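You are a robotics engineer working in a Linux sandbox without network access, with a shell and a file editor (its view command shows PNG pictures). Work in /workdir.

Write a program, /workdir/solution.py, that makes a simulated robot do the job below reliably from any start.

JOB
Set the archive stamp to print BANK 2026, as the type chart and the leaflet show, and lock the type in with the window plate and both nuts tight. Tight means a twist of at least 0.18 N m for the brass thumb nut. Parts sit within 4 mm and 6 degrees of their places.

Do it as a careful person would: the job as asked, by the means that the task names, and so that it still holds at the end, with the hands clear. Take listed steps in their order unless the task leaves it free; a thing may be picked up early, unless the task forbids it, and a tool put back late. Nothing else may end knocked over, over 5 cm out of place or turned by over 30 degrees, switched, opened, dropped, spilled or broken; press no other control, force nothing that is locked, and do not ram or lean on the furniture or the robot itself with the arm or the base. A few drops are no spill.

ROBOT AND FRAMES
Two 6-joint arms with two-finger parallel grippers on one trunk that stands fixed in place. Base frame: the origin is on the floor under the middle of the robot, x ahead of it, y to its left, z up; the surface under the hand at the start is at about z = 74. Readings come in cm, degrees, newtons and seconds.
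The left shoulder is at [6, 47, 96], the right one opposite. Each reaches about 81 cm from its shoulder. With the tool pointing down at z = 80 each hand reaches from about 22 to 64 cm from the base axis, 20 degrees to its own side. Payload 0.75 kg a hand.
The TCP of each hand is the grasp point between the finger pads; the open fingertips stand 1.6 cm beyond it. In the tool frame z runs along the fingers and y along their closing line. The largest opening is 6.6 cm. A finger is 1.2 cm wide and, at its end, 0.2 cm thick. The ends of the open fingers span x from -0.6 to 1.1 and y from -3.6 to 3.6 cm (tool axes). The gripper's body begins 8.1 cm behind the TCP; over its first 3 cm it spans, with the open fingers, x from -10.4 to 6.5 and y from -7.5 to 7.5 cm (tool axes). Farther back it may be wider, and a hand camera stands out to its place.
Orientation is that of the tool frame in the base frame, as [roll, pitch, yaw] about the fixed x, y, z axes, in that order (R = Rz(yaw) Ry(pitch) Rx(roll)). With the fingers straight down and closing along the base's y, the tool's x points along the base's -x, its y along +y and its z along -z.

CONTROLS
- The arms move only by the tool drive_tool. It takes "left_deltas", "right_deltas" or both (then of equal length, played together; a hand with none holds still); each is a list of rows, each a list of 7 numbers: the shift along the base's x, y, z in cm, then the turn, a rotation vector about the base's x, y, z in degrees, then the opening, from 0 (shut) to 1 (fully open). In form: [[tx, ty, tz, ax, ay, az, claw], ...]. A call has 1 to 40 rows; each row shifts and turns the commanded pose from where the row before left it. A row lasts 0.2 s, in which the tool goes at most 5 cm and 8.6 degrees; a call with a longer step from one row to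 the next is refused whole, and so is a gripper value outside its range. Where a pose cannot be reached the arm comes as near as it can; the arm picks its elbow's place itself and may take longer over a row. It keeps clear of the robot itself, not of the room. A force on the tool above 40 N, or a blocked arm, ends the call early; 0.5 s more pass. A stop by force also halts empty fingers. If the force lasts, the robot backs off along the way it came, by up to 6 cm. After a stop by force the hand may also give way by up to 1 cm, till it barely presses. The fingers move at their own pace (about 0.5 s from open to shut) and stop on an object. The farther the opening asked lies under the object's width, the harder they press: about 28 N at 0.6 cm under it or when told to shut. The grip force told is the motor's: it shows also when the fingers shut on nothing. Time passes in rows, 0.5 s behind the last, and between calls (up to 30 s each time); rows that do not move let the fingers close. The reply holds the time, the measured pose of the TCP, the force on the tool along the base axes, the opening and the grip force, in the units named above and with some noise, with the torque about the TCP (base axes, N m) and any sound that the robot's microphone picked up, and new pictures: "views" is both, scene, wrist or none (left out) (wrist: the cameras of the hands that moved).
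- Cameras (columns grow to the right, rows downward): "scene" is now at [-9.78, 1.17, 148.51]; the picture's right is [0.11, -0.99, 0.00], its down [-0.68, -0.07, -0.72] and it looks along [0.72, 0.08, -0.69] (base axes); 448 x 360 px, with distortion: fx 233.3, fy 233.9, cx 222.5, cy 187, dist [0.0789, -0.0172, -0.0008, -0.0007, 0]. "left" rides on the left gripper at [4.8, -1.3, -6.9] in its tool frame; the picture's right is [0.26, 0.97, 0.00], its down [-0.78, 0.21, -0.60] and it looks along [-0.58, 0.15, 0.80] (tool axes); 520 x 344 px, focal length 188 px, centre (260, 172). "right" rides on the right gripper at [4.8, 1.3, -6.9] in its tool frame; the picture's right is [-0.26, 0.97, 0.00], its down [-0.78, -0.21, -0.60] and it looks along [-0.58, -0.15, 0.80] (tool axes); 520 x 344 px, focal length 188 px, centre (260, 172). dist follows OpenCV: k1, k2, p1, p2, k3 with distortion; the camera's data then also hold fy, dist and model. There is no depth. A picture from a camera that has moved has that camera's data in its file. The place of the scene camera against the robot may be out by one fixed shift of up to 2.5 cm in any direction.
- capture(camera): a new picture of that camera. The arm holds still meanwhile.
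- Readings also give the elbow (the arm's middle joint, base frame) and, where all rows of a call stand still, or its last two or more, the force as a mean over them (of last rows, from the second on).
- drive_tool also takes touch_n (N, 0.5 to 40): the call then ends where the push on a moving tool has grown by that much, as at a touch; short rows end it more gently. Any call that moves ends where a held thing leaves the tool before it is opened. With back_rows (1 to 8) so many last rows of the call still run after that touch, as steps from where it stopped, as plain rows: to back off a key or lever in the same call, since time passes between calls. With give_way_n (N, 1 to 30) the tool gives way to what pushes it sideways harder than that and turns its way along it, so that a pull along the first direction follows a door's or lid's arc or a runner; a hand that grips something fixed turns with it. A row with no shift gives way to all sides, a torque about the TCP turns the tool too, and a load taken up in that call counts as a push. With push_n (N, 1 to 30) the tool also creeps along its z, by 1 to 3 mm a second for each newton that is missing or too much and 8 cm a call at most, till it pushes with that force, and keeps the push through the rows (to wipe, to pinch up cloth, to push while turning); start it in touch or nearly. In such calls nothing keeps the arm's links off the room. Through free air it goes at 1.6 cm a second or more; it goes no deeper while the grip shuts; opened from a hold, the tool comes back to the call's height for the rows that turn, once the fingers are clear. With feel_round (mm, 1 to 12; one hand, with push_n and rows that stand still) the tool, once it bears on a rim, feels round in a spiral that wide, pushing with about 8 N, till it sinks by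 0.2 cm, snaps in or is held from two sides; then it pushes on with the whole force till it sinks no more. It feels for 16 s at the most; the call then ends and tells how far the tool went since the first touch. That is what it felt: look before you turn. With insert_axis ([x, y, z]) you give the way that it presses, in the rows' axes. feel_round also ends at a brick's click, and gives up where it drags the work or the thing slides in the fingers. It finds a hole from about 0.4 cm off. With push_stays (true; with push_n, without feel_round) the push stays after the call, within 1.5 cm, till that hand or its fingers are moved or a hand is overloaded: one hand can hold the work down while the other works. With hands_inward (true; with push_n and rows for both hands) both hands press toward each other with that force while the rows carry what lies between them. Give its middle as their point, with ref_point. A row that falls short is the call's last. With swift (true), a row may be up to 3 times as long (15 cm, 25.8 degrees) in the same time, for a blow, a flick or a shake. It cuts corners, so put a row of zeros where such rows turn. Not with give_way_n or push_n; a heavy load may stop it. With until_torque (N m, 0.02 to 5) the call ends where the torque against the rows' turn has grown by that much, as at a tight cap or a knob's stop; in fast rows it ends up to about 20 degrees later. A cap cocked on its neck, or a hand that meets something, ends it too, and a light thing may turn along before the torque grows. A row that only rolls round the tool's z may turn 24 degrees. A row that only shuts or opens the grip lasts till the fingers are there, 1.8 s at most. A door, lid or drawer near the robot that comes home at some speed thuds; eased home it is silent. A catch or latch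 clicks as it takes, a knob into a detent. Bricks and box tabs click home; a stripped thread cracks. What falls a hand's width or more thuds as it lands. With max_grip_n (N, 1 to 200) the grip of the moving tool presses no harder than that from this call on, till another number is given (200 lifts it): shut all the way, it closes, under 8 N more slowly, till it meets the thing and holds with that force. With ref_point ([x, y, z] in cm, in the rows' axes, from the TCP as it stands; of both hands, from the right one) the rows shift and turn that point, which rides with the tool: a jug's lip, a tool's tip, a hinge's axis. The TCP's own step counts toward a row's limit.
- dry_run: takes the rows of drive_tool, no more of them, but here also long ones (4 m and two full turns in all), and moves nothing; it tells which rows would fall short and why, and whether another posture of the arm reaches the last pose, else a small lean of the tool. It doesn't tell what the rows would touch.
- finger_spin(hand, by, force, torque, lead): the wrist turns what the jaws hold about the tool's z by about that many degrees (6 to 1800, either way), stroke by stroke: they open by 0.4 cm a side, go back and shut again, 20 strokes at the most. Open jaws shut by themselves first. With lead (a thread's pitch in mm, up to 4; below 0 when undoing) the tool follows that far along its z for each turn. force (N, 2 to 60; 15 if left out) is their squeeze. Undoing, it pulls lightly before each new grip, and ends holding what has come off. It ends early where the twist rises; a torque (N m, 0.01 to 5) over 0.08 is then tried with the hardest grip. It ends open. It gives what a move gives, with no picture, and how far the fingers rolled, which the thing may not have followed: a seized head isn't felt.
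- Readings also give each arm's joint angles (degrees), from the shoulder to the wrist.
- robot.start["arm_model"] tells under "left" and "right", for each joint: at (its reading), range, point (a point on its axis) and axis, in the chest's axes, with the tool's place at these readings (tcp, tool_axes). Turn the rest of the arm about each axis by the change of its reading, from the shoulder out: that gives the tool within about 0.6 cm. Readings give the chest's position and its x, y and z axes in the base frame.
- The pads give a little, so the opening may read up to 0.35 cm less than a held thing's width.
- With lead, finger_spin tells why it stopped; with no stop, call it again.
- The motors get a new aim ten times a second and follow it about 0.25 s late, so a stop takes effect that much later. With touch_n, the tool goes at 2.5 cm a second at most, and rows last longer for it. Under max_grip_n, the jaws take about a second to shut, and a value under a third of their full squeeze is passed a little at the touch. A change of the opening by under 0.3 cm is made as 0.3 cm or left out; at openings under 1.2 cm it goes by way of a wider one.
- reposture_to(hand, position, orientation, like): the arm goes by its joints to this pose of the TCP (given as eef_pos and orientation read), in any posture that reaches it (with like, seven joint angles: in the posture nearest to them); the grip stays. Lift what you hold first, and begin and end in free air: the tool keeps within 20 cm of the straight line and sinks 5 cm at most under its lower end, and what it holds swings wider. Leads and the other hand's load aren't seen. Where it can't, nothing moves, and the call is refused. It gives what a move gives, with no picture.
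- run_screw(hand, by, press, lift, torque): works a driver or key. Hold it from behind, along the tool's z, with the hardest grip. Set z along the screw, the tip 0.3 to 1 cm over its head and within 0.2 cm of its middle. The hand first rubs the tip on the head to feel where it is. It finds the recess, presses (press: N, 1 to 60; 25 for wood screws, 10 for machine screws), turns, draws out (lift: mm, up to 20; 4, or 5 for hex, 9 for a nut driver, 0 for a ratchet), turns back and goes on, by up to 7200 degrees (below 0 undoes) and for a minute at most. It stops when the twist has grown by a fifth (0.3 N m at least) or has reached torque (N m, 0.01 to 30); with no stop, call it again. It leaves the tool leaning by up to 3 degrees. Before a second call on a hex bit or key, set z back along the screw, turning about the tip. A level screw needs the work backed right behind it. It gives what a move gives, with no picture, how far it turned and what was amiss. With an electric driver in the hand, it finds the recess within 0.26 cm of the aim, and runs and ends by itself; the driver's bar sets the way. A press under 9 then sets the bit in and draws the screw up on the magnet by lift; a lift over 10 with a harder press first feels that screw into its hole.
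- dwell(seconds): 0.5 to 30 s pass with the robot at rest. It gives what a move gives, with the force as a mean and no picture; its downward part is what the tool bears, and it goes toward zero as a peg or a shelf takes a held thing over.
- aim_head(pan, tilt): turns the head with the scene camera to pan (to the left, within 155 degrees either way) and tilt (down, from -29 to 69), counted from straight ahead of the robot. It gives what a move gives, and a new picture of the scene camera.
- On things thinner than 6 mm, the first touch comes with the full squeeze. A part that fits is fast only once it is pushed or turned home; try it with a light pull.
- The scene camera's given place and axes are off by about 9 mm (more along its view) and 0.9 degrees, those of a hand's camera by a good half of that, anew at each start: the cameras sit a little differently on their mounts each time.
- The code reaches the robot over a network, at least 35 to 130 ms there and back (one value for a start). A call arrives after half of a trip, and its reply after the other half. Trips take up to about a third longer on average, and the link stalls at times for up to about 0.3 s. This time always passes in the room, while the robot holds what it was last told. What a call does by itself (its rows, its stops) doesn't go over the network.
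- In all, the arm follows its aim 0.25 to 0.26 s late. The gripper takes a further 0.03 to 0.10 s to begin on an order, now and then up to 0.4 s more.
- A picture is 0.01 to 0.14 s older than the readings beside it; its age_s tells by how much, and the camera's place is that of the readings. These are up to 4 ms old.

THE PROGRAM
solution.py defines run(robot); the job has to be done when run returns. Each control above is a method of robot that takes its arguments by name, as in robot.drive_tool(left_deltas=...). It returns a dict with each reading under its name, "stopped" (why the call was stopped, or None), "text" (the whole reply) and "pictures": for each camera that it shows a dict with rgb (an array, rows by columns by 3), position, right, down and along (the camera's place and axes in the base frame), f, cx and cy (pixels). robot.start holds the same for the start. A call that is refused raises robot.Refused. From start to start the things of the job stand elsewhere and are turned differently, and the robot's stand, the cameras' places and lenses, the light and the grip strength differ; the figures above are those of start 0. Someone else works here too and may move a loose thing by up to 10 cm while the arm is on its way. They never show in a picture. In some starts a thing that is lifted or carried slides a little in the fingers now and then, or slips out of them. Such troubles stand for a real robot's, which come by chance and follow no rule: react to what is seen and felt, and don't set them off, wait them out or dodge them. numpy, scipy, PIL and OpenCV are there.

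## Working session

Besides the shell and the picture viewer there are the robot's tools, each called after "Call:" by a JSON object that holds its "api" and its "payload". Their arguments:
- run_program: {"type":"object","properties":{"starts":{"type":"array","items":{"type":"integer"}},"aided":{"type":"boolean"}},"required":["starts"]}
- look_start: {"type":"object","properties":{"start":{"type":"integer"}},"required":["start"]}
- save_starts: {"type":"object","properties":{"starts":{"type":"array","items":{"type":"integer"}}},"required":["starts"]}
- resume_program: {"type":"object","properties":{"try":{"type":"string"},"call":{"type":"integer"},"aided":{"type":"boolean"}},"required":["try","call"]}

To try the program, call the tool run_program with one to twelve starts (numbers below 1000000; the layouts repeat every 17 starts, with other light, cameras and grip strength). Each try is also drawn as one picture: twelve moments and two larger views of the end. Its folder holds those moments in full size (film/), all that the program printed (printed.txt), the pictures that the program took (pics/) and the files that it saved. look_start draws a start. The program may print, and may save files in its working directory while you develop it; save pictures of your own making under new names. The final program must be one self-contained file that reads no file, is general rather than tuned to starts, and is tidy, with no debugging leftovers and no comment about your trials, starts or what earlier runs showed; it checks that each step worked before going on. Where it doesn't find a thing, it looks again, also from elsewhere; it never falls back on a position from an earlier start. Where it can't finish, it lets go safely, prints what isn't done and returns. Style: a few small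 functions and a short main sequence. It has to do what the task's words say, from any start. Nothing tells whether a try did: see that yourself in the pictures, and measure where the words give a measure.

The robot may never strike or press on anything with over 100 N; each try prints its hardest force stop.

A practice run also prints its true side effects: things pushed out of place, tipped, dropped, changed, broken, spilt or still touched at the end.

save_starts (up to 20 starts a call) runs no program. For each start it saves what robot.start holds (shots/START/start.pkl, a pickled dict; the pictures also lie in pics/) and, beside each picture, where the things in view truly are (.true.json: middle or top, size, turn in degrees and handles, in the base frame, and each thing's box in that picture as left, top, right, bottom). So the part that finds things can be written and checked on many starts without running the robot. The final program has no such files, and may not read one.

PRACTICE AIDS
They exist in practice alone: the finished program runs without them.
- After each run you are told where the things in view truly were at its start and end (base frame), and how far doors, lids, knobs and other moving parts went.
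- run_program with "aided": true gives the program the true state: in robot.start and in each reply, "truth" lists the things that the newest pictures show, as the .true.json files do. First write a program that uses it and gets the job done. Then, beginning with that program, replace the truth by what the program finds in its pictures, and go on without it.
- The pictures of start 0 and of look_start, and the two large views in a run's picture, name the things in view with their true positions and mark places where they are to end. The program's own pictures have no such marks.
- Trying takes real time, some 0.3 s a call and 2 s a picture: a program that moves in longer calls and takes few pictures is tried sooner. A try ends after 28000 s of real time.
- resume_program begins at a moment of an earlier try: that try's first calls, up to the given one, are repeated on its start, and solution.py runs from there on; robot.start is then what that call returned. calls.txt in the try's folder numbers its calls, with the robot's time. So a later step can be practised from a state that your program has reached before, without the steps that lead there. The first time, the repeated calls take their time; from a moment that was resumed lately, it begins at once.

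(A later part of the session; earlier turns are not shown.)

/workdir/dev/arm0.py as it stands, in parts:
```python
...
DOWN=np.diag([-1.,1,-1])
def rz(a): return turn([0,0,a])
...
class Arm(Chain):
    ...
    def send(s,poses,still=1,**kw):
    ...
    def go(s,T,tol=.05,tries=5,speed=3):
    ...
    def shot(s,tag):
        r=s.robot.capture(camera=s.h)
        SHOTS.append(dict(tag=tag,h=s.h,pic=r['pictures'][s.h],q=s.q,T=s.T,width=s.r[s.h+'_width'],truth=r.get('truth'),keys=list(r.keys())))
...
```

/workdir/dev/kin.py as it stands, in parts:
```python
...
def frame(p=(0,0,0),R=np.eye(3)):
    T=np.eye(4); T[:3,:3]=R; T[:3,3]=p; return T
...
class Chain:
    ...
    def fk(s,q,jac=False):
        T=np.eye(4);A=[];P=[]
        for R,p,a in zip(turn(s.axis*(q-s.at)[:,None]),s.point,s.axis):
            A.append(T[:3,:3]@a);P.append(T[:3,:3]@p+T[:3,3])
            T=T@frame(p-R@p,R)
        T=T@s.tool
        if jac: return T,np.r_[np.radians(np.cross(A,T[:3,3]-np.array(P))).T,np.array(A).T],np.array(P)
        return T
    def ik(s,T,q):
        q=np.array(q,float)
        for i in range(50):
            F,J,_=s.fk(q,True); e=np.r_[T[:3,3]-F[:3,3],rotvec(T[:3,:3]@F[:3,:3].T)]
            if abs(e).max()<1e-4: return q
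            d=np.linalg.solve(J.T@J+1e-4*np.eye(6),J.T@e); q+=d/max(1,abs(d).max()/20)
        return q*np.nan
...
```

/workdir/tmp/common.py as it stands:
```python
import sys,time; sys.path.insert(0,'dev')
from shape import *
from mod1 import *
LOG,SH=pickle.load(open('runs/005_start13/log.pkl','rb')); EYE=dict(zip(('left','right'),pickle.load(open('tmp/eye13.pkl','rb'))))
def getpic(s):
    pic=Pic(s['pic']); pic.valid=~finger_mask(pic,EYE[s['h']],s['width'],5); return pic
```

View /workdir/tmp/b.png

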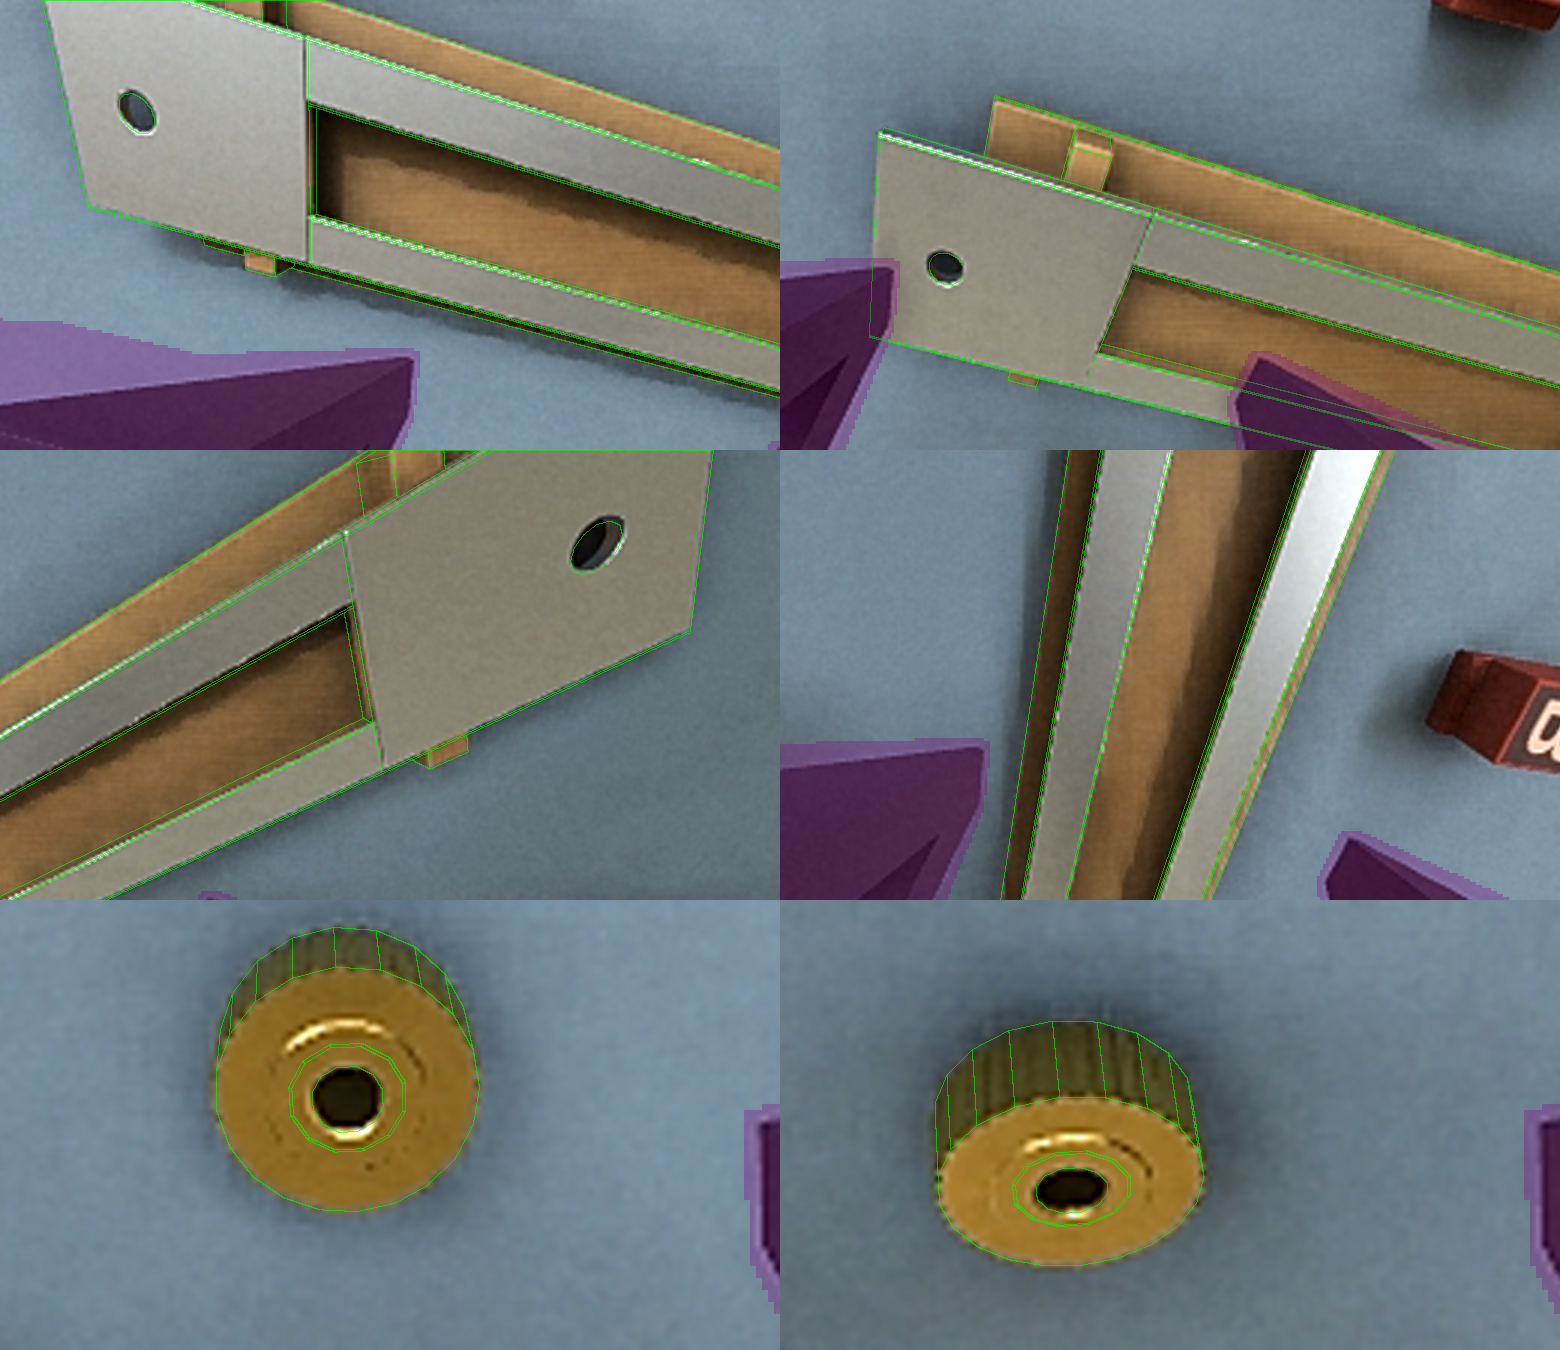

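```bash
cd /workdir && cat > tmp/t9.py <<'E'
from common import *
import matplotlib
E
python3 -c "import matplotlib" ; cat > tmp/t9.py <<'E'
from common import *
L=[l for l in LOG if l['h']=='left']
np.set_printoptions(precision=2,suppress=True,linewidth=220,formatter={'float':'{:6.2f}'.format})
for l in L[2:62]:
    print(l['k'],'want',l['qt']-l['q0'],'did',l['q']-l['q0'],'cmd-q',l['qc']-l['q'])
print(L[10]['text'])
E
python3 tmp/t9.py; tail -5 runs/005_start13/calls.txt
```

```text
0 want [  9.38  45.69 -73.29  -7.35  19.04  12.71] did [  9.32  47.17 -73.18  -7.74  19.27  12.52] cmd-q [  0.34  -0.01  -0.51  -0.09  -0.00   0.36]
1 want [  0.05  -1.49  -0.11   0.40  -0.23   0.18] did [  0.18  -2.74   0.99   0.48  -1.89   0.08] cmd-q [  0.21  -1.36  -1.61   0.43   1.00   0.46]
2 want [ -0.13   1.26  -1.10  -0.08   1.66   0.10] did [ -0.50   1.34  -0.31  -0.34   1.98   0.17] cmd-q [  0.14   1.17  -2.41   0.08   1.34   0.39]
3 want [  0.37  -0.08  -0.79   0.25  -0.32  -0.07] did [  0.71   0.07  -0.91   0.50  -0.51  -0.11] cmd-q [  0.24  -1.58  -2.29   0.44   0.86  -0.16]
4 want [ -0.34  -0.14   0.12  -0.24   0.19   0.04] did [ -0.53  -0.02  -0.32  -0.55   1.11   0.20] cmd-q [ -0.02  -1.70  -0.54   0.14   0.60   0.28]
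0 want [  0.19   2.32   7.49   0.30 -10.41  -0.16] did [  0.64   2.20   8.04   0.45 -10.45  -0.20] cmd-q [ -0.03   1.02  -1.09   0.59  -0.02  -0.29]
1 want [ -0.46   0.12  -0.55  -0.14   0.04   0.04] did [ -0.70   0.22  -0.50  -0.24  -0.33   0.23] cmd-q [ -0.23   0.92  -2.44   0.09   1.01   0.13]
2 want [  0.24  -0.10  -0.05   0.10   0.37  -0.19] did [  0.44  -0.04  -1.00   0.35   1.10  -0.27] cmd-q [  0.02  -1.74  -1.49   0.44   0.28  -0.38]
3 want [ -0.19  -0.06   0.95  -0.25  -0.73   0.09] did [ -0.38  -0.03   1.29  -0.59  -1.33   0.18] cmd-q [ -0.23  -1.77  -0.53   0.19   0.21   0.12]
4 want [  0.19  -0.03  -0.34   0.34   0.60  -0.09] did [  0.46  -0.05  -0.38   0.71   0.86  -0.40] cmd-q [ -0.06  -1.75  -1.78   0.42   0.61  -0.16]
0 want [ -9.95  -3.09  15.15   5.19  -3.70 -11.34] did [-10.32  -2.99  14.80   5.40  -3.92 -11.47] cmd-q [ -0.13  -1.85  -0.13   0.20   0.17  -0.03]
1 want [  0.37  -0.10   0.35  -0.21   0.22   0.14] did [  0.48  -0.03   0.17  -0.61   0.68   0.77] cmd-q [  0.20  -1.92   0.05   0.00   0.37  -0.06]
2 want [ -0.11  -0.07   0.18   0.40  -0.46  -0.63] did [ -0.25  -0.14   0.53   0.75  -0.99  -1.19] cmd-q [ -0.09  -1.85  -0.30   0.25   0.23  -0.09]
3 want [  0.15   0.07  -0.35  -0.35   0.52   0.56] did [  0.56   0.31  -0.34  -0.77   0.37   0.99] cmd-q [ -0.06   0.51  -1.60   0.07   1.04   0.09]
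4 want [ -0.41  -0.24  -0.00   0.42   0.16  -0.42] did [ -0.72  -0.71  -0.07   0.82   0.28  -0.59] cmd-q [ -0.18  -1.62  -0.88   0.27   0.92  -0.35]
0 want [ 12.05 -16.73  36.73 -39.98 -42.06  40.93] did [ 12.24 -16.73  36.64 -40.68 -41.74  41.40] cmd-q [  0.07  -1.62  -0.17   0.37  -0.06  -0.22]
1 want [ -0.19   0.01   0.10   0.70  -0.32  -0.47] did [ -0.19   0.00   0.46   0.68  -0.44  -0.61] cmd-q [ -0.36  -0.31  -0.54   0.99   0.06  -0.68]
2 want [  0.01   0.00  -0.37   0.02   0.12   0.14] did [ -0.08  -0.00  -0.87   0.02   0.14   0.43] cmd-q [ -0.05  -0.30  -1.33   0.69   0.70  -0.38]
3 want [  0.09   0.01   0.51   0.00  -0.02  -0.29] did [  0.16  -0.03   0.93   0.08  -0.03  -0.81] cmd-q [  0.05  -0.27  -0.45   0.62   0.38  -0.46]
4 want [ -0.07   0.04  -0.42  -0.07   0.01   0.52] did [ -0.16   0.62  -0.71  -0.67  -0.08   1.30] cmd-q [ -0.30   0.42  -1.47   0.95   0.46  -0.64]
0 want [ -9.23   2.35  -9.92  37.15  11.47 -83.87] did [ -9.68   2.35 -10.03  39.37  11.60 -85.92] cmd-q [  0.15   0.42  -1.36  -0.68   0.61   0.81]
1 want [  0.45   0.00   0.11  -2.23  -0.14   2.04] did [  0.60   0.07   0.37  -2.36  -0.51   2.05] cmd-q [  0.43  -0.94  -0.32  -1.14   0.33   1.40]
2 want [ -0.16  -0.07  -0.26   0.14   0.37  -0.00] did [ -0.21  -0.06  -1.38  -0.03   1.18   0.34] cmd-q [  0.04  -2.22  -0.49  -0.37   0.18   0.76]
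3 want [  0.05  -0.01   1.12   0.17  -0.81  -0.34] did [ -0.03  -0.04   2.29   0.44  -1.79  -0.66] cmd-q [  0.56  -0.89  -0.36  -0.64   0.50   0.95]
4 want [  0.08   0.03  -1.16  -0.27   0.99   0.32] did [ -0.01  -0.04  -1.31  -0.62   1.43   0.39] cmd-q [  0.66  -0.83  -1.51  -0.88   0.72   1.48]
0 want [ -3.26   2.82  -4.92   8.81   6.95 -53.38] did [ -3.30   3.36  -5.89   9.39   7.77 -53.51] cmd-q [  0.25  -0.11  -0.54  -0.86  -0.10   1.01]
1 want [  0.04  -0.54   0.97  -0.58  -0.82   0.13] did [  0.12  -0.91   1.12  -1.02  -0.67   0.51] cmd-q [  0.61  -2.33   0.61  -1.03  -0.90   1.22]
2 want [ -0.08   0.38  -0.15   0.44  -0.14  -0.39] did [ -0.17   0.93  -0.61   0.79  -0.22  -0.81] cmd-q [  0.25  -0.29  -0.24  -0.78  -0.83   1.04]
3 want [  0.08  -0.56   0.46  -0.35   0.07   0.42] did [  0.21  -0.82   0.91  -0.48   0.12   0.50] cmd-q [  0.57  -2.62   0.60  -1.25  -0.22   1.56]
4 want [ -0.12   0.26  -0.46   0.12  -0.05  -0.08] did [ -0.43   0.68  -1.01   0.31  -0.10  -0.19] cmd-q [  0.44  -0.44  -0.15  -0.84  -0.83   1.08]
0 want [  8.97   8.47 -16.18  -2.13   6.49  10.89] did [  9.25   8.13 -15.69  -2.61   6.60  11.30] cmd-q [  0.59  -0.10  -0.64  -0.96  -0.27   1.27]
1 want [ -0.28   0.34  -0.50   0.48  -0.11  -0.41] did [ -0.51   0.17  -0.23   0.81  -0.38  -0.52] cmd-q [  0.38   0.07  -0.91  -0.68  -0.66   0.77]
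2 want [  0.23   0.17  -0.27  -0.33   0.27   0.11] did [  0.56   0.24  -0.34  -0.59   0.13   0.40] cmd-q [  0.49   0.00  -0.83  -1.02   0.14   1.08]
3 want [ -0.33  -0.07   0.08   0.27   0.14  -0.29] did [ -0.54   0.02  -0.06   0.68   1.17  -0.70] cmd-q [  0.26  -2.69   0.61  -0.83  -0.89   0.89]
4 want [  0.21  -0.09   0.14  -0.41  -1.03   0.41] did [  0.42  -0.27   0.25  -0.79  -1.87   0.98] cmd-q [  0.49  -2.51   0.49  -1.05  -0.70   0.92]
0 want [  3.79   7.28 -12.86   3.81   2.69   2.41] did [  3.74   7.55 -12.96   4.09   2.82   2.21] cmd-q [  0.55  -0.18  -0.70  -0.73  -0.18   1.12]
1 want [  0.05  -0.27   0.10  -0.28  -0.13   0.20] did [  0.04  -0.07   0.12  -0.38  -0.47   0.02] cmd-q [  0.56  -2.98   0.59  -1.23  -0.50   1.30]
2 want [  0.01  -0.20  -0.01   0.11   0.33   0.18] did [  0.00  -0.43   0.02   0.08   0.79   0.51] cmd-q [  0.35  -2.76  -0.10  -0.60  -0.30   0.97]
3 want [  0.01   0.22  -0.03   0.03  -0.46  -0.33] did [  0.07   0.25  -0.11  -0.00  -1.11  -0.37] cmd-q [  0.28  -0.18  -0.65  -0.87  -0.31   0.42]
4 want [ -0.06  -0.02   0.08   0.03   0.65   0.05] did [  0.00  -0.02   0.80  -0.20   0.83   0.58] cmd-q [  0.03  -1.48  -0.08  -0.67   0.16   0.49]
0 want [  5.57  -5.36  10.98 -14.69 -16.48  57.17] did [  5.73  -5.96  11.08 -14.81 -17.15  56.39] cmd-q [  0.30  -2.17  -0.17  -0.96   0.17   1.28]
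1 want [ -0.17   0.61  -0.10   0.12   0.67   0.79] did [ -0.34   0.58  -0.17   0.20   0.75   1.11] cmd-q [  0.03   0.46  -1.39  -0.45   0.76   0.95]
2 want [  0.17   0.03   0.08  -0.09  -0.08  -0.33] did [  0.39   0.11   0.63  -0.70  -0.51  -0.40] cmd-q [  0.25   0.38  -0.65  -0.44   0.53   0.42]
3 want [ -0.22  -0.07  -0.55   0.61   0.44   0.07] did [ -0.52  -0.06  -1.62   1.39   1.41   0.07] cmd-q [  0.11  -2.23  -0.89  -0.61   0.22   1.02]
4 want [  0.30  -0.02   1.06  -0.78  -0.97  -0.00] did [  0.56  -0.01   2.17  -1.47  -1.83   0.32] cmd-q [  0.29  -0.93  -0.69  -0.52   0.42   0.39]
0 want [  4.39   2.92  -6.78 -16.76  13.20  57.90] did [  4.68   3.09  -7.48 -17.40  13.60  58.50] cmd-q [  0.00   0.20  -1.30   0.12   0.68   0.26]
1 want [ -0.29  -0.17   0.70   0.64  -0.40  -0.59] did [ -0.23  -0.13   0.80   0.53  -0.47  -0.28] cmd-q [ -0.50  -2.43  -0.09   0.83   0.09  -0.66]
2 want [ -0.06  -0.03  -0.10   0.11   0.07  -0.32] did [ -0.31  -0.24  -0.65   0.56   0.32  -0.73] cmd-q [ -0.25  -2.23  -0.84   0.38   0.50  -0.25]
3 want [  0.25   0.20   0.56  -0.45  -0.25   0.41] did [  0.40   0.25   1.64  -0.88  -1.04   0.72] cmd-q [  0.05   0.32  -0.62   0.21   0.64   0.04]
4 want [ -0.15  -0.05  -1.08   0.44   0.79  -0.31] did [ -0.51  -0.67  -0.90   0.90   1.29  -0.79] cmd-q [ -0.03  -1.67  -2.10   0.35   0.80  -0.08]
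0 want [-10.53   1.13  -4.18  19.42  13.29 -20.49] did [-10.20   1.51  -4.41  19.37  13.19 -20.03] cmd-q [ -0.35   0.55  -1.87   0.40   0.90  -0.54]
1 want [ -0.32  -0.38   0.22   0.05   0.11  -0.46] did [ -0.49  -0.15  -0.07   0.21   0.74  -1.09] cmd-q [ -0.17  -2.27  -0.27   0.25   0.27   0.09]
2 want [  0.17  -0.22   0.30  -0.16  -0.63   0.63] did [  0.50  -0.22   0.32  -0.86  -1.28   1.41] cmd-q [ -0.06  -2.27  -0.29   0.35   0.26  -0.08]
3 want [ -0.33   0.00  -0.02   0.70   0.65  -0.78] did [ -0.73  -0.03  -0.09   1.25   1.17  -1.19] cmd-q [ -0.10  -0.94  -0.88   0.40   0.40  -0.27]
4 want [  0.40   0.03   0.07  -0.55  -0.52   0.42] did [  0.60   0.47  -0.05  -0.96  -0.50   0.42] cmd-q [  0.14  -0.09  -0.14   0.20  -0.27   0.33]
0 want [ -0.20  -1.27  -0.32   0.42   1.23  44.99] did [ -0.16  -1.77  -0.77   0.49   1.13  45.74] cmd-q [ -0.11  -2.19  -0.99   0.73   0.49  -0.41]
1 want [ -0.03   0.50   0.45  -0.07   0.10  -0.74] did [ -0.18   0.69   1.11  -0.48   0.47  -1.36] cmd-q [ -0.16   0.22  -0.35   0.53   0.12  -0.39]
2 want [  0.15  -0.19  -0.66   0.40  -0.37   0.62] did [  0.56  -0.23  -1.06   0.70  -1.02   1.11] cmd-q [ -0.12  -2.34  -1.25   0.84   0.11  -0.28]
3 want [ -0.40   0.04   0.40  -0.29   0.65  -0.49] did [ -0.92   0.58  -0.05  -0.54   1.25  -1.12] cmd-q [ -0.05  -0.28   0.50   0.49   0.17  -0.25]
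4 want [  0.52  -0.54   0.45   0.25  -0.60   0.63] did [  0.92  -0.86   0.23   0.50  -0.28   1.12] cmd-q [ -0.01  -2.56   0.72   0.84  -0.81  -0.14]
time: 44.8
left_eef_pos: [47.24, 10.19, 85.19]
left_orientation: [179.9, 0.4, -179.8]
left_ft_force: [17.5, -15.9, -1.3]
left_torque: [0.14, 0.23, -0.02]
left_width: 6.59
left_grasp_force: 0.0
left_joint angles: [41.9, 47.0, 0.0, 56.3, -0.3, 76.5, 42.1]
left_elbow: [25.4, 29.6, 112.1]
right_eef_pos: [28.82, -31.77, 90.75]
right_orientation: [178.9, -9.7, -179.2]
right_ft_force: [2.2, 0.6, 0.2]
right_torque: [-0.09, 0.09, 0.01]
right_width: 6.59
right_grasp_force: 0.0
right_joint angles: [29.7, -2.5, 0.0, 124.3, 6.1, 66.4, 26.1]
right_elbow: [10.01, -44.7, 126.2]
left joints allow a turn about the tool's z of: [210.0, -130.0]
chest position: [-0.01, 0.01, 96.0]
chest axes: [[1.0, 0.0, 0.0], [0.0, 1.0, 0.0], [0.0, 0.0, 1.0]]
head pan, tilt: [13.2, 61.1]
373 413.7 s drive_tool
374 414.5 s drive_tool
375 415.3 s drive_tool
376 418.6 s drive_tool
377 418.6 s captureTraceback (most recent call last):
  File "<string>", line 1, in <module>
    import matplotlib
ModuleNotFoundError: No module named 'matplotlib'
```

```bash
cd /workdir && cat > dev/e2.py <<'E'
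def run(robot):
    L=Arm(robot,'left'); rng=np.random.default_rng(0); OUT={}
    P=frame([45,10,84],rz(-90)@DOWN)
    L.go(frame([40,25,92],rz(-45)@DOWN),tries=1); L.go(P,tries=1)
    qn=L.ik(P,L.q); F,J,_=L.fk(qn,True); band=np.array([.2,1.3,.55,.25,.3,.25]); mid=np.array([0,-1.2,-.5,0,0,0])
    up=np.linalg.solve(J,[0,0,1,0,0,0]); print('q',qn,'up',up); print(J)
    sg=np.where(up>=0,1,-1); back=up*1.0+sg*2.5*band
    def pat(name):
        if name[0]=='r': n=int(name[1:]); return [back,back]+[back*(1-(k+1)/n) for k in range(n)]
        if name[0]=='e': n=int(name[1:]); return [back,back]+[back*(1-(k+1)/n)**2 for k in range(n)]
        if name[0]=='d': n=int(name[1:]); return [sg*band*(-1)**k*(2.2-1.9*k/n) for k in range(n)]+[0*band]
        if name[0]=='s': n=int(name[1:]); return [sg*band*(-1)**(k//2)*(2.2-1.9*(k//2*2)/n) for k in range(n)]+[0*band]
    for name in ['r2','r5','r12','e6','e14','d10','d24','s24']:
        E=[]
        for rep in range(10):
            qs=qn+mid+rng.uniform(-.3,.3,6)
            L.send([L.fk(qs+d) for d in pat(name)],still=1); E.append(L.q-qs)
        E=np.array(E); OUT[name]=E; E=E[1:]
        print(name,'mean',E.mean(0),'std',E.std(0),'cart std',(E@J.T).std(0))
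    qs=qn+mid
    for j in range(6):
        for s in (1,-1):
            d=np.zeros(6); d[j]=s*3
            L.send([L.fk(qs+d*k/6) for k in (6,6,5,4,3,2,1,0)]); L.shot('j%d %d'%(j,s))
    pickle.dump((OUT,SHOTS),open('log.pkl','wb'))
E
cat dev/kin.py dev/arm0.py dev/e2.py > solution.py
```

```text
(no output)
```

Call:
{"api": "run_program", "payload": {"starts": [13,2], "aided": true}}

```text
start 13: the program ran to its end; ended at 367 s after 106 calls; force stops 0; side effects: none; picture: runs/006_start13/film.png
truly, at the start (base frame, cm): letter b type middle [49.1, 37.5, 75.3], turned -95.0 degrees; letter a type middle [29.4, -5.6, 75.3], turned -90.0 degrees; letter n type middle [35.8, 31.5, 75.3], turned -112.0 degrees; letter k type middle [37.4, -8.9, 75.3], turned -117.0 degrees; type spacer middle [33.3, 26.7, 75.0], turned -97.0 degrees; figure two type middle [39.4, -17.0, 75.3], turned -83.0 degrees; figure nought type middle [36.9, 19.7, 75.3], turned -124.0 degrees; figure two type middle [40.2, 45.7, 75.3], turned -67.0 degrees; figure six type middle [51.6, -5.3, 75.3], turned -121.0 degrees; window plate middle [57.6, 39.4, 75.5], turned -101.0 degrees; brass thumb nut middle [56.0, -10.5, 74.5], turned 88.0 degrees; brass thumb nut middle [55.8, -20.8, 74.5], turned 67.0 degrees; stamp block middle [45.0, 10.0, 76.6], turned -90.0 degrees; letter x type middle [49.0, -16.5, 75.3], turned -97.0 degrees; figure five type middle [43.0, 36.5, 75.3], turned -86.0 degrees; plate rest middle [57.6, 39.4, 74.6], turned -101.0 degrees
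truly, at the end (base frame, cm): letter b type middle [49.1, 37.5, 75.3], turned -95.0 degrees; letter a type middle [29.4, -5.6, 75.3], turned -90.0 degrees; letter n type middle [35.8, 31.5, 75.3], turned -112.0 degrees; letter k type middle [37.4, -8.9, 75.3], turned -117.0 degrees; type spacer middle [33.3, 26.7, 75.0], turned -97.0 degrees; figure two type middle [39.4, -17.0, 75.3], turned -83.0 degrees; figure nought type middle [36.9, 19.7, 75.3], turned -124.0 degrees; figure two type middle [40.2, 45.7, 75.3], turned -67.0 degrees; figure six type middle [51.6, -5.3, 75.3], turned -121.0 degrees; window plate middle [57.6, 39.4, 75.5], turned -101.0 degrees; brass thumb nut middle [56.0, -10.5, 74.5], turned 88.0 degrees; brass thumb nut middle [55.8, -20.8, 74.5], turned 67.0 degrees; stamp block middle [45.0, 10.0, 76.6], turned -90.0 degrees; figure five type middle [43.0, 36.5, 75.3], turned -86.0 degrees; letter x type middle [49.0, -16.5, 75.3], turned -97.0 degrees; plate rest middle [57.6, 39.4, 74.6], turned -101.0 degrees
left [40. 25. 92.] k 0 err [ 0.1  -0.02  0.61 -0.1  -0.91  0.33] mid [ 0.14 -0.79 -0.11 -0.22  0.07  0.65]
left [45. 10. 84.] k 0 err [ 0.   -0.08  0.6  -0.32 -0.86 -0.38] mid [ 0.34 -1.77  0.53 -0.6  -0.43  0.59]
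q [ 43.5   44.41  63.63  -0.04  72.   -46.54] up [ 0.   -0.73 -0.63  0.    1.36 -0.  ]
[[-0.65 -0.15 -0.37 -0.23 -0.25  0.  ]
 [-0.68  0.14  0.35 -0.24  0.24 -0.  ]
 [-0.   -0.94 -0.5   0.    0.   -0.  ]
 [ 0.    0.69  0.69 -0.69  0.69  0.  ]
 [ 0.    0.73  0.73  0.65  0.73 -0.  ]
 [-1.    0.    0.    0.31  0.    1.  ]]
r2 mean [-0.21 -0.08  0.08  0.79  0.23 -0.8 ] std [0.12 0.4  0.56 0.11 0.21 0.13] cart std [0.09 0.15 0.13 0.09 0.08 0.1 ]
r5 mean [-0.14 -0.03  0.02  0.67  0.24 -0.64] std [0.08 0.12 0.31 0.11 0.21 0.13] cart std [0.09 0.05 0.13 0.12 0.08 0.1 ]
r12 mean [-0.09 -0.09  0.04  0.65  0.41 -0.56] std [0.08 0.08 0.16 0.12 0.11 0.1 ] cart std [0.08 0.09 0.11 0.23 0.17 0.06]
e6 mean [-0.08 -0.34  0.22  0.58  0.46 -0.61] std [0.05 0.19 0.3  0.06 0.19 0.09] cart std [0.06 0.06 0.09 0.08 0.06 0.08]
e14 mean [-0.12  0.01 -0.02  0.5   0.56 -0.74] std [0.05 0.17 0.23 0.12 0.16 0.11] cart std [0.09 0.06 0.12 0.18 0.19 0.09]
d10 mean [-0.2   1.48 -0.37  0.44  0.92 -0.79] std [0.11 0.2  0.3  0.06 0.3  0.1 ] cart std [0.12 0.09 0.21 0.15 0.21 0.07]
d24 mean [-0.2   1.24 -0.08  0.38  0.58 -0.78] std [0.08 0.19 0.44 0.07 0.25 0.07] cart std [0.19 0.09 0.29 0.29 0.33 0.08]
s24 mean [-0.13  0.83  0.41  0.44  0.38 -0.67] std [0.08 0.28 0.38 0.1  0.18 0.11] cart std [0.11 0.11 0.24 0.21 0.24 0.05]

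start 2: the program ran to its end; ended at 369 s after 106 calls; force stops 0; side effects: none; picture: runs/006_start2/film.png
truly, at the start (base frame, cm): letter b type middle [37.7, 28.3, 75.3], turned -84.0 degrees; letter a type middle [35.1, -1.1, 75.3], turned -104.0 degrees; letter n type middle [35.6, 38.7, 75.3], turned -67.0 degrees; letter k type middle [54.4, -25.7, 75.3], turned -101.0 degrees; type spacer middle [31.3, 29.4, 75.0], turned -105.0 degrees; figure two type middle [35.2, -17.1, 75.3], turned -87.0 degrees; figure nought type middle [36.8, 20.6, 75.3], turned -120.0 degrees; figure two type middle [50.9, 41.2, 75.3], turned -96.0 degrees; figure six type middle [38.4, -9.1, 75.3], turned -63.0 degrees; window plate middle [57.8, 29.5, 75.5], turned -86.0 degrees; brass thumb nut middle [63.5, -6.5, 74.5], turned 121.0 degrees; brass thumb nut middle [57.4, -7.9, 74.5], turned 121.0 degrees; figure five type middle [43.0, 36.5, 75.3], turned -86.0 degrees; plate rest middle [57.8, 29.5, 74.6], turned -86.0 degrees; stamp block middle [45.0, 10.0, 76.6], turned -90.0 degrees; letter x type middle [49.0, -16.5, 75.3], turned -97.0 degrees
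truly, at the end (base frame, cm): letter b type middle [37.7, 28.3, 75.3], turned -84.0 degrees; letter a type middle [35.1, -1.1, 75.3], turned -104.0 degrees; letter n type middle [35.6, 38.7, 75.3], turned -67.0 degrees; letter k type middle [54.4, -25.7, 75.3], turned -101.0 degrees; type spacer middle [31.3, 29.4, 75.0], turned -105.0 degrees; figure two type middle [35.2, -17.1, 75.3], turned -87.0 degrees; figure nought type middle [36.8, 20.6, 75.3], turned -120.0 degrees; figure two type middle [50.9, 41.2, 75.3], turned -96.0 degrees; figure six type middle [38.4, -9.1, 75.3], turned -63.0 degrees; window plate middle [57.8, 29.5, 75.5], turned -86.0 degrees; brass thumb nut middle [63.5, -6.5, 74.5], turned 121.0 degrees; brass thumb nut middle [57.4, -7.9, 74.5], turned 121.0 degrees; stamp block middle [45.0, 10.0, 76.6], turned -90.0 degrees; plate rest middle [57.8, 29.5, 74.6], turned -86.0 degrees; figure five type middle [43.0, 36.5, 75.3], turned -86.0 degrees; letter x type middle [49.0, -16.5, 75.3], turned -97.0 degrees
left [40. 25. 92.] k 0 err [ 0.28 -0.22  0.61 -0.1  -1.37  0.06] mid [ 0.37 -0.58 -0.42 -0.35 -0.21  0.71]
left [45. 10. 84.] k 0 err [ 0.13  0.1   0.24 -0.01 -0.48 -0.19] mid [ 0.33 -0.97 -0.16 -0.69 -0.43  0.58]
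q [ 43.52  44.37  63.66  -0.03  71.99 -46.52] up [ 0.   -0.73 -0.63  0.    1.36 -0.  ]
[[-0.65 -0.15 -0.37 -0.23 -0.25  0.  ]
 [-0.68  0.14  0.35 -0.24  0.24 -0.  ]
 [-0.   -0.94 -0.5  -0.    0.   -0.  ]
 [ 0.    0.69  0.69 -0.69  0.69  0.  ]
 [ 0.    0.73  0.73  0.65  0.73 -0.  ]
 [-1.    0.    0.    0.31  0.    1.  ]]
r2 mean [-0.26 -0.49 -0.04  1.16  0.4  -0.96] std [0.04 0.14 0.25 0.06 0.22 0.12] cart std [0.04 0.02 0.07 0.06 0.08 0.12]
r5 mean [-0.21 -0.54  0.1   1.04  0.22 -0.89] std [0.04 0.1  0.18 0.09 0.13 0.1 ] cart std [0.05 0.03 0.11 0.06 0.1  0.06]
r12 mean [-0.19 -0.53 -0.15  0.92  0.56 -0.76] std [0.04 0.16 0.21 0.09 0.18 0.08] cart std [0.05 0.04 0.07 0.15 0.1  0.09]
e6 mean [-0.18 -0.66 -0.09  0.88  0.65 -0.94] std [0.04 0.08 0.13 0.07 0.1  0.09] cart std [0.04 0.03 0.07 0.09 0.08 0.09]
e14 mean [-0.22 -0.35 -0.3   0.83  0.67 -0.88] std [0.04 0.17 0.19 0.13 0.09 0.14] cart std [0.03 0.05 0.09 0.09 0.13 0.12]
d10 mean [-0.28  1.12 -0.36  0.67  0.91 -0.88] std [0.04 0.12 0.15 0.05 0.12 0.08] cart std [0.04 0.07 0.09 0.15 0.12 0.07]
d24 mean [-0.33  1.17 -0.35  0.74  0.77 -1.  ] std [0.03 0.08 0.15 0.06 0.13 0.06] cart std [0.05 0.06 0.11 0.12 0.12 0.04]
s24 mean [-0.33  1.17 -0.2   0.76  0.82 -0.95] std [0.05 0.16 0.15 0.11 0.22 0.09] cart std [0.04 0.07 0.13 0.18 0.21 0.07]
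```

```bash
cd /workdir && cat > tmp/t10.py <<'E'
from common import *
np.set_printoptions(precision=2,suppress=True,linewidth=220,formatter={'float':'{:6.2f}'.format})
J=np.array([[-0.65,-0.15,-0.37,-0.23,-0.25,0],[-0.68,0.14,0.35,-0.24,0.24,0],[0,-0.94,-0.5,0,0,0],[0,0.69,0.69,-0.69,0.69,0],[0,0.73,0.73,0.65,0.73,0],[-1,0,0,0.31,0,1]])
O=[pickle.load(open(f'runs/006_start{s}/log.pkl','rb'))[0] for s in (13,2)]
rng=np.random.default_rng(0)
for n in O[0]:
    U=np.array([rng.uniform(-.3,.3,6) for _ in range(10)])
    if n in ('r2','r5','e6','d24'):
        print(n)
        for u,a,b in zip(U,O[0][n],O[1][n]): print(u,'|',a,(J@a)[:3],'|',b,(J@b)[:3])
E
python3 tmp/t10.py; grep -n "" runs/006_start13/calls.txt | head -20; ls -la --time-style=full-iso runs/006*/
```

```text
r2
[  0.08  -0.14  -0.28  -0.29   0.19   0.25] | [ -0.07   0.13  -0.57   0.81   0.51  -0.74] [ -0.08  -0.20   0.16] | [ -0.25  -0.28  -0.19   1.04   0.34  -0.92] [ -0.05  -0.11   0.36]
[  0.06   0.14   0.03   0.26   0.19  -0.30] | [ -0.11   0.04  -0.07   0.76   0.21  -0.86] [ -0.14  -0.08  -0.00] | [ -0.25  -0.35  -0.11   1.08   0.40  -0.98] [ -0.09  -0.08   0.38]
[  0.21  -0.28   0.14  -0.19   0.22   0.02] | [ -0.23  -0.28   0.60   0.63  -0.13  -0.67] [ -0.14   0.14  -0.04] | [ -0.21  -0.41  -0.01   1.06   0.29  -0.79] [ -0.11  -0.10   0.39]
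[ -0.12  -0.05  -0.28  -0.23   0.10   0.09] | [ -0.30  -0.26   0.27   0.83   0.31  -0.86] [ -0.14   0.13   0.11] | [ -0.20  -0.65   0.32   1.14   0.11  -0.76] [ -0.18  -0.09   0.45]
[  0.07  -0.07   0.30   0.29   0.11   0.09] | [ -0.41  -0.41   0.19   0.93   0.32  -1.07] [ -0.04   0.14   0.29] | [ -0.24  -0.74   0.26   1.19   0.31  -1.13] [ -0.18  -0.06   0.57]
[  0.11  -0.07  -0.22   0.13   0.02  -0.11] | [ -0.33   0.21  -0.23   0.97   0.28  -0.83] [ -0.03   0.00  -0.08] | [ -0.31  -0.31  -0.42   1.21   0.71  -0.86] [ -0.05  -0.10   0.50]
[ -0.01   0.23   0.26  -0.09   0.04  -0.11] | [ -0.14  -0.82   1.15   0.69  -0.10  -0.84] [ -0.34   0.19   0.20] | [ -0.28  -0.49  -0.22   1.22   0.65  -0.94] [ -0.11  -0.09   0.57]
[  0.06  -0.10  -0.07   0.23  -0.16   0.07] | [ -0.22   0.02  -0.06   0.72   0.37  -0.72] [ -0.10   0.05   0.01] | [ -0.25  -0.35  -0.37   1.21   0.68  -1.12] [ -0.09  -0.14   0.52]
[ -0.25   0.20   0.17  -0.16   0.23  -0.26] | [ -0.18   0.09  -0.11   0.69   0.26  -0.71] [ -0.08  -0.01  -0.02] | [ -0.32  -0.46   0.01   1.20   0.29  -1.01] [ -0.07  -0.06   0.43]
[ -0.10  -0.21  -0.03   0.18  -0.16  -0.27] | [  0.00   0.67  -1.00   0.86   0.57  -0.60] [ -0.07  -0.33  -0.13] | [ -0.24  -0.62   0.19   1.16   0.15  -1.02] [ -0.12  -0.10   0.49]
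r5
[ -0.06  -0.18  -0.25   0.05  -0.12   0.10] | [ -0.22  -0.33   0.12   0.78   0.34  -0.78] [ -0.11   0.04   0.25] | [ -0.24  -0.49  -0.09   1.20   0.45  -1.00] [ -0.13  -0.12   0.50]
[ -0.18   0.27  -0.08  -0.24   0.08   0.26] | [ -0.11  -0.07   0.34   0.67  -0.07  -0.40] [ -0.18   0.01  -0.10] | [ -0.22  -0.63   0.11   1.18   0.24  -1.03] [ -0.14  -0.13   0.54]
[ -0.04   0.27  -0.00  -0.04   0.07   0.30] | [ -0.20  -0.06  -0.24   0.77   0.43  -0.85] [ -0.06  -0.04   0.17] | [ -0.25  -0.46   0.46   1.16  -0.03  -0.99] [ -0.20  -0.02   0.21]
[  0.27  -0.02   0.15  -0.00   0.02   0.17] | [ -0.16  -0.19   0.40   0.74  -0.01  -0.71] [ -0.18   0.04  -0.02] | [ -0.18  -0.55   0.02   0.95   0.24  -0.85] [ -0.09  -0.12   0.51]
[ -0.05   0.14   0.13   0.26  -0.23   0.14] | [  0.04  -0.17   0.14   0.46   0.35  -0.52] [ -0.25  -0.03   0.09] | [ -0.15  -0.44   0.08   0.99   0.22  -0.71] [ -0.15  -0.12   0.38]
[  0.26   0.28  -0.29   0.22   0.29   0.27] | [ -0.22  -0.00  -0.02   0.54   0.22  -0.74] [ -0.03   0.06   0.01] | [ -0.19  -0.46  -0.04   1.03   0.36  -0.91] [ -0.12  -0.11   0.46]
[ -0.21   0.28   0.23   0.19  -0.01  -0.16] | [ -0.20   0.24  -0.51   0.76   0.56  -0.61] [ -0.03  -0.06   0.03] | [ -0.21  -0.62   0.33   1.02   0.03  -0.92] [ -0.13  -0.07   0.41]
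[  0.18   0.25  -0.14   0.02  -0.03   0.26] | [ -0.16   0.04   0.11   0.62   0.12  -0.62] [ -0.11   0.03  -0.09] | [ -0.28  -0.41  -0.17   1.01   0.30  -0.84] [ -0.00  -0.09   0.46]
[ -0.28   0.14   0.07  -0.28   0.13  -0.29] | [ -0.06   0.06   0.30   0.70   0.07  -0.57] [ -0.26   0.00  -0.20] | [ -0.22  -0.53  -0.05   1.12   0.38  -0.97] [ -0.11  -0.12   0.52]
[  0.15   0.01   0.26  -0.26   0.20  -0.26] | [ -0.17  -0.07  -0.37   0.81   0.49  -0.71] [ -0.05  -0.10   0.25] | [ -0.16  -0.72   0.12   0.92   0.27  -0.78] [ -0.11  -0.10   0.61]
e6
[  0.22  -0.15  -0.22   0.10   0.13  -0.20] | [ -0.15  -0.07  -0.10   0.62   0.39  -0.69] [ -0.09  -0.00   0.12] | [ -0.21  -0.57  -0.19   0.94   0.67  -0.88] [ -0.09  -0.07   0.63]
[ -0.06   0.25   0.04   0.05  -0.18   0.02] | [ -0.03  -0.26   0.01   0.50   0.67  -0.67] [ -0.22   0.03   0.24] | [ -0.28  -0.74  -0.08   1.02   0.62  -0.98] [ -0.07  -0.04   0.74]
[  0.01  -0.25   0.29   0.04  -0.30   0.16] | [ -0.14  -0.17  -0.04   0.59   0.48  -0.74] [ -0.13   0.03   0.18] | [ -0.15  -0.66  -0.24   0.90   0.74  -0.95] [ -0.11  -0.11   0.74]
[  0.29   0.05  -0.11  -0.19   0.10  -0.18] | [ -0.01   0.04  -0.15   0.64   0.48  -0.47] [ -0.21  -0.08   0.04] | [ -0.21  -0.70  -0.15   0.93   0.71  -0.87] [ -0.09  -0.06   0.73]
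[  0.05   0.06   0.28  -0.26  -0.00   0.15] | [ -0.15  -0.46   0.41   0.69   0.33  -0.59] [ -0.22   0.09   0.23] | [ -0.20  -0.55  -0.35   0.88   0.80  -1.04] [ -0.06  -0.08   0.69]
[ -0.19  -0.07  -0.26   0.14  -0.25  -0.06] | [ -0.01  -0.53   0.65   0.61   0.15  -0.58] [ -0.33   0.05   0.17] | [ -0.17  -0.61  -0.10   0.82   0.75  -0.93] [ -0.14  -0.02   0.62]
[  0.22  -0.02   0.25   0.16   0.25  -0.22] | [ -0.06  -0.26  -0.17   0.47   0.84  -0.52] [ -0.18   0.03   0.33] | [ -0.15  -0.78   0.09   0.75   0.46  -0.76] [ -0.11  -0.04   0.69]
[ -0.26  -0.26   0.22   0.08  -0.00  -0.20] | [ -0.14  -0.54   0.35   0.56   0.51  -0.77] [ -0.21   0.13   0.33] | [ -0.14  -0.71   0.05   0.87   0.55  -0.87] [ -0.16  -0.06   0.64]
[  0.10  -0.11   0.13  -0.02   0.00   0.17] | [ -0.08  -0.44   0.55   0.58   0.38  -0.62] [ -0.31   0.14   0.14] | [ -0.17  -0.68  -0.08   0.86   0.62  -0.96] [ -0.11  -0.07   0.68]
[ -0.24   0.05  -0.18   0.18  -0.01   0.29] | [ -0.13  -0.48   0.41   0.55   0.29  -0.56] [ -0.19   0.11   0.25] | [ -0.15  -0.55   0.01   0.85   0.63  -1.07] [ -0.18  -0.03   0.51]
d24
[  0.19   0.05  -0.01  -0.15  -0.26  -0.29] | [ -0.20   1.35  -0.74   0.46   1.03  -0.69] [ -0.17   0.20  -0.90] | [ -0.26   1.37  -0.44   0.68   0.89  -0.81] [ -0.25   0.27  -1.07]
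[  0.05  -0.19   0.29  -0.24  -0.03  -0.06] | [ -0.12   1.39  -0.34   0.30   0.73  -0.67] [ -0.25   0.26  -1.13] | [ -0.28   1.14  -0.45   0.67   0.93  -0.91] [ -0.21   0.26  -0.85]
[ -0.16   0.15   0.09   0.14  -0.25  -0.09] | [ -0.26   1.05  -0.31   0.39   0.47  -0.68] [ -0.08   0.23  -0.83] | [ -0.27   1.09  -0.43   0.69   0.76  -0.99] [ -0.17   0.20  -0.80]
[  0.01  -0.04  -0.28  -0.18   0.27  -0.20] | [ -0.25   1.12  -0.36   0.34   0.43  -0.82] [ -0.06   0.22  -0.88] | [ -0.32   1.29  -0.49   0.72   0.74  -0.97] [ -0.16   0.23  -0.97]
[  0.21   0.19  -0.07  -0.02   0.19   0.11] | [ -0.25   1.54  -0.04   0.44   0.61  -0.87] [ -0.31   0.41  -1.42] | [ -0.40   1.12  -0.40   0.76   0.88  -1.10] [ -0.16   0.32  -0.86]
[  0.20   0.15   0.11   0.25   0.19  -0.19] | [ -0.01   1.36   0.76   0.39   0.31  -0.74] [ -0.64   0.44  -1.66] | [ -0.34   1.14  -0.57   0.79   0.73  -0.97] [ -0.10   0.18  -0.78]
[  0.15  -0.25  -0.04  -0.06  -0.18   0.26] | [ -0.19   1.07   0.49   0.51   0.46  -0.89] [ -0.45   0.43  -1.25] | [ -0.33   1.27  -0.28   0.70   0.80  -1.04] [ -0.23   0.33  -1.05]
[ -0.24  -0.30  -0.11   0.29  -0.14   0.20] | [ -0.16   1.06   0.13   0.43   0.24  -0.74] [ -0.26   0.26  -1.06] | [ -0.34   1.07  -0.16   0.75   0.89  -0.98] [ -0.28   0.36  -0.93]
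[ -0.20   0.05   0.28   0.13   0.29   0.04] | [ -0.24   1.50  -0.40   0.31   1.01  -0.81] [ -0.25   0.40  -1.21] | [ -0.34   1.13  -0.24   0.90   0.75  -1.11] [ -0.26   0.27  -0.94]
[  0.29   0.20   0.17   0.23   0.08  -0.09] | [ -0.29   1.06  -0.70   0.29   0.92  -0.77] [ -0.01   0.25  -0.65] | [ -0.31   1.25  -0.11   0.72   0.45  -0.97] [ -0.22   0.29  -1.12]
1:1 2.4 s drive_tool
2:2 4.6 s drive_tool
3:3 6.4 s drive_tool
4:4 8.2 s drive_tool
5:5 10.0 s drive_tool
6:6 11.8 s drive_tool
7:7 13.7 s drive_tool
8:8 15.5 s drive_tool
9:9 17.1 s drive_tool
10:10 18.9 s drive_tool
11:11 20.5 s drive_tool
12:12 22.3 s drive_tool
13:13 24.7 s drive_tool
14:14 26.9 s drive_tool
15:15 29.4 s drive_tool
16:16 31.8 s drive_tool
17:17 34.2 s drive_tool
18:18 36.6 s drive_tool
19:19 39.0 s drive_tool
20:20 41.4 s drive_tool
runs/006_start13/:
total 7352
drwxr-xr-x 4 agent agent    4096 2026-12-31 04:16:59.824262173 +0000 .
drwxr-xr-x 8 agent agent    4096 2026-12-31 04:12:52.504251742 +0000 ..
-rw-r--r-- 1 agent agent    2252 1970-01-01 00:00:00.000000000 +0000 calls.txt
drwxr-xr-x 2 agent agent    4096 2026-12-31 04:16:59.804262172 +0000 film
-rw-r--r-- 1 agent agent 1009008 1970-01-01 00:00:00.000000000 +0000 film.png
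-rw-r--r-- 1 agent agent 6480231 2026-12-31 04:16:51.852715375 +0000 log.pkl
drwxr-xr-x 2 agent agent    4096 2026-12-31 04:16:51.839849706 +0000 pics
-rw-r--r-- 1 agent agent    1525 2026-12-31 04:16:26.904260785 +0000 printed.txt
-rw-r--r-- 1 agent agent    5556 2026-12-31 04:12:52.510695434 +0000 solution.py

runs/006_start2/:
total 7300
drwxr-xr-x 4 agent agent    4096 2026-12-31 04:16:57.900262092 +0000 .
drwxr-xr-x 8 agent agent    4096 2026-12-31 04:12:52.504251742 +0000 ..
-rw-r--r-- 1 agent agent    2253 1970-01-01 00:00:00.000000000 +0000 calls.txt
drwxr-xr-x 2 agent agent    4096 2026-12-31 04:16:57.884262091 +0000 film
-rw-r--r-- 1 agent agent  955716 1970-01-01 00:00:00.000000000 +0000 film.png
-rw-r--r-- 1 agent agent 6480231 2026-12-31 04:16:50.061330194 +0000 log.pkl
drwxr-xr-x 2 agent agent    4096 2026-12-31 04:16:50.051149246 +0000 pics
-rw-r--r-- 1 agent agent    1525 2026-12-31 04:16:26.589928675 +0000 printed.txt
-rw-r--r-- 1 agent agent    5556 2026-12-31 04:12:52.477819011 +0000 solution.py
```

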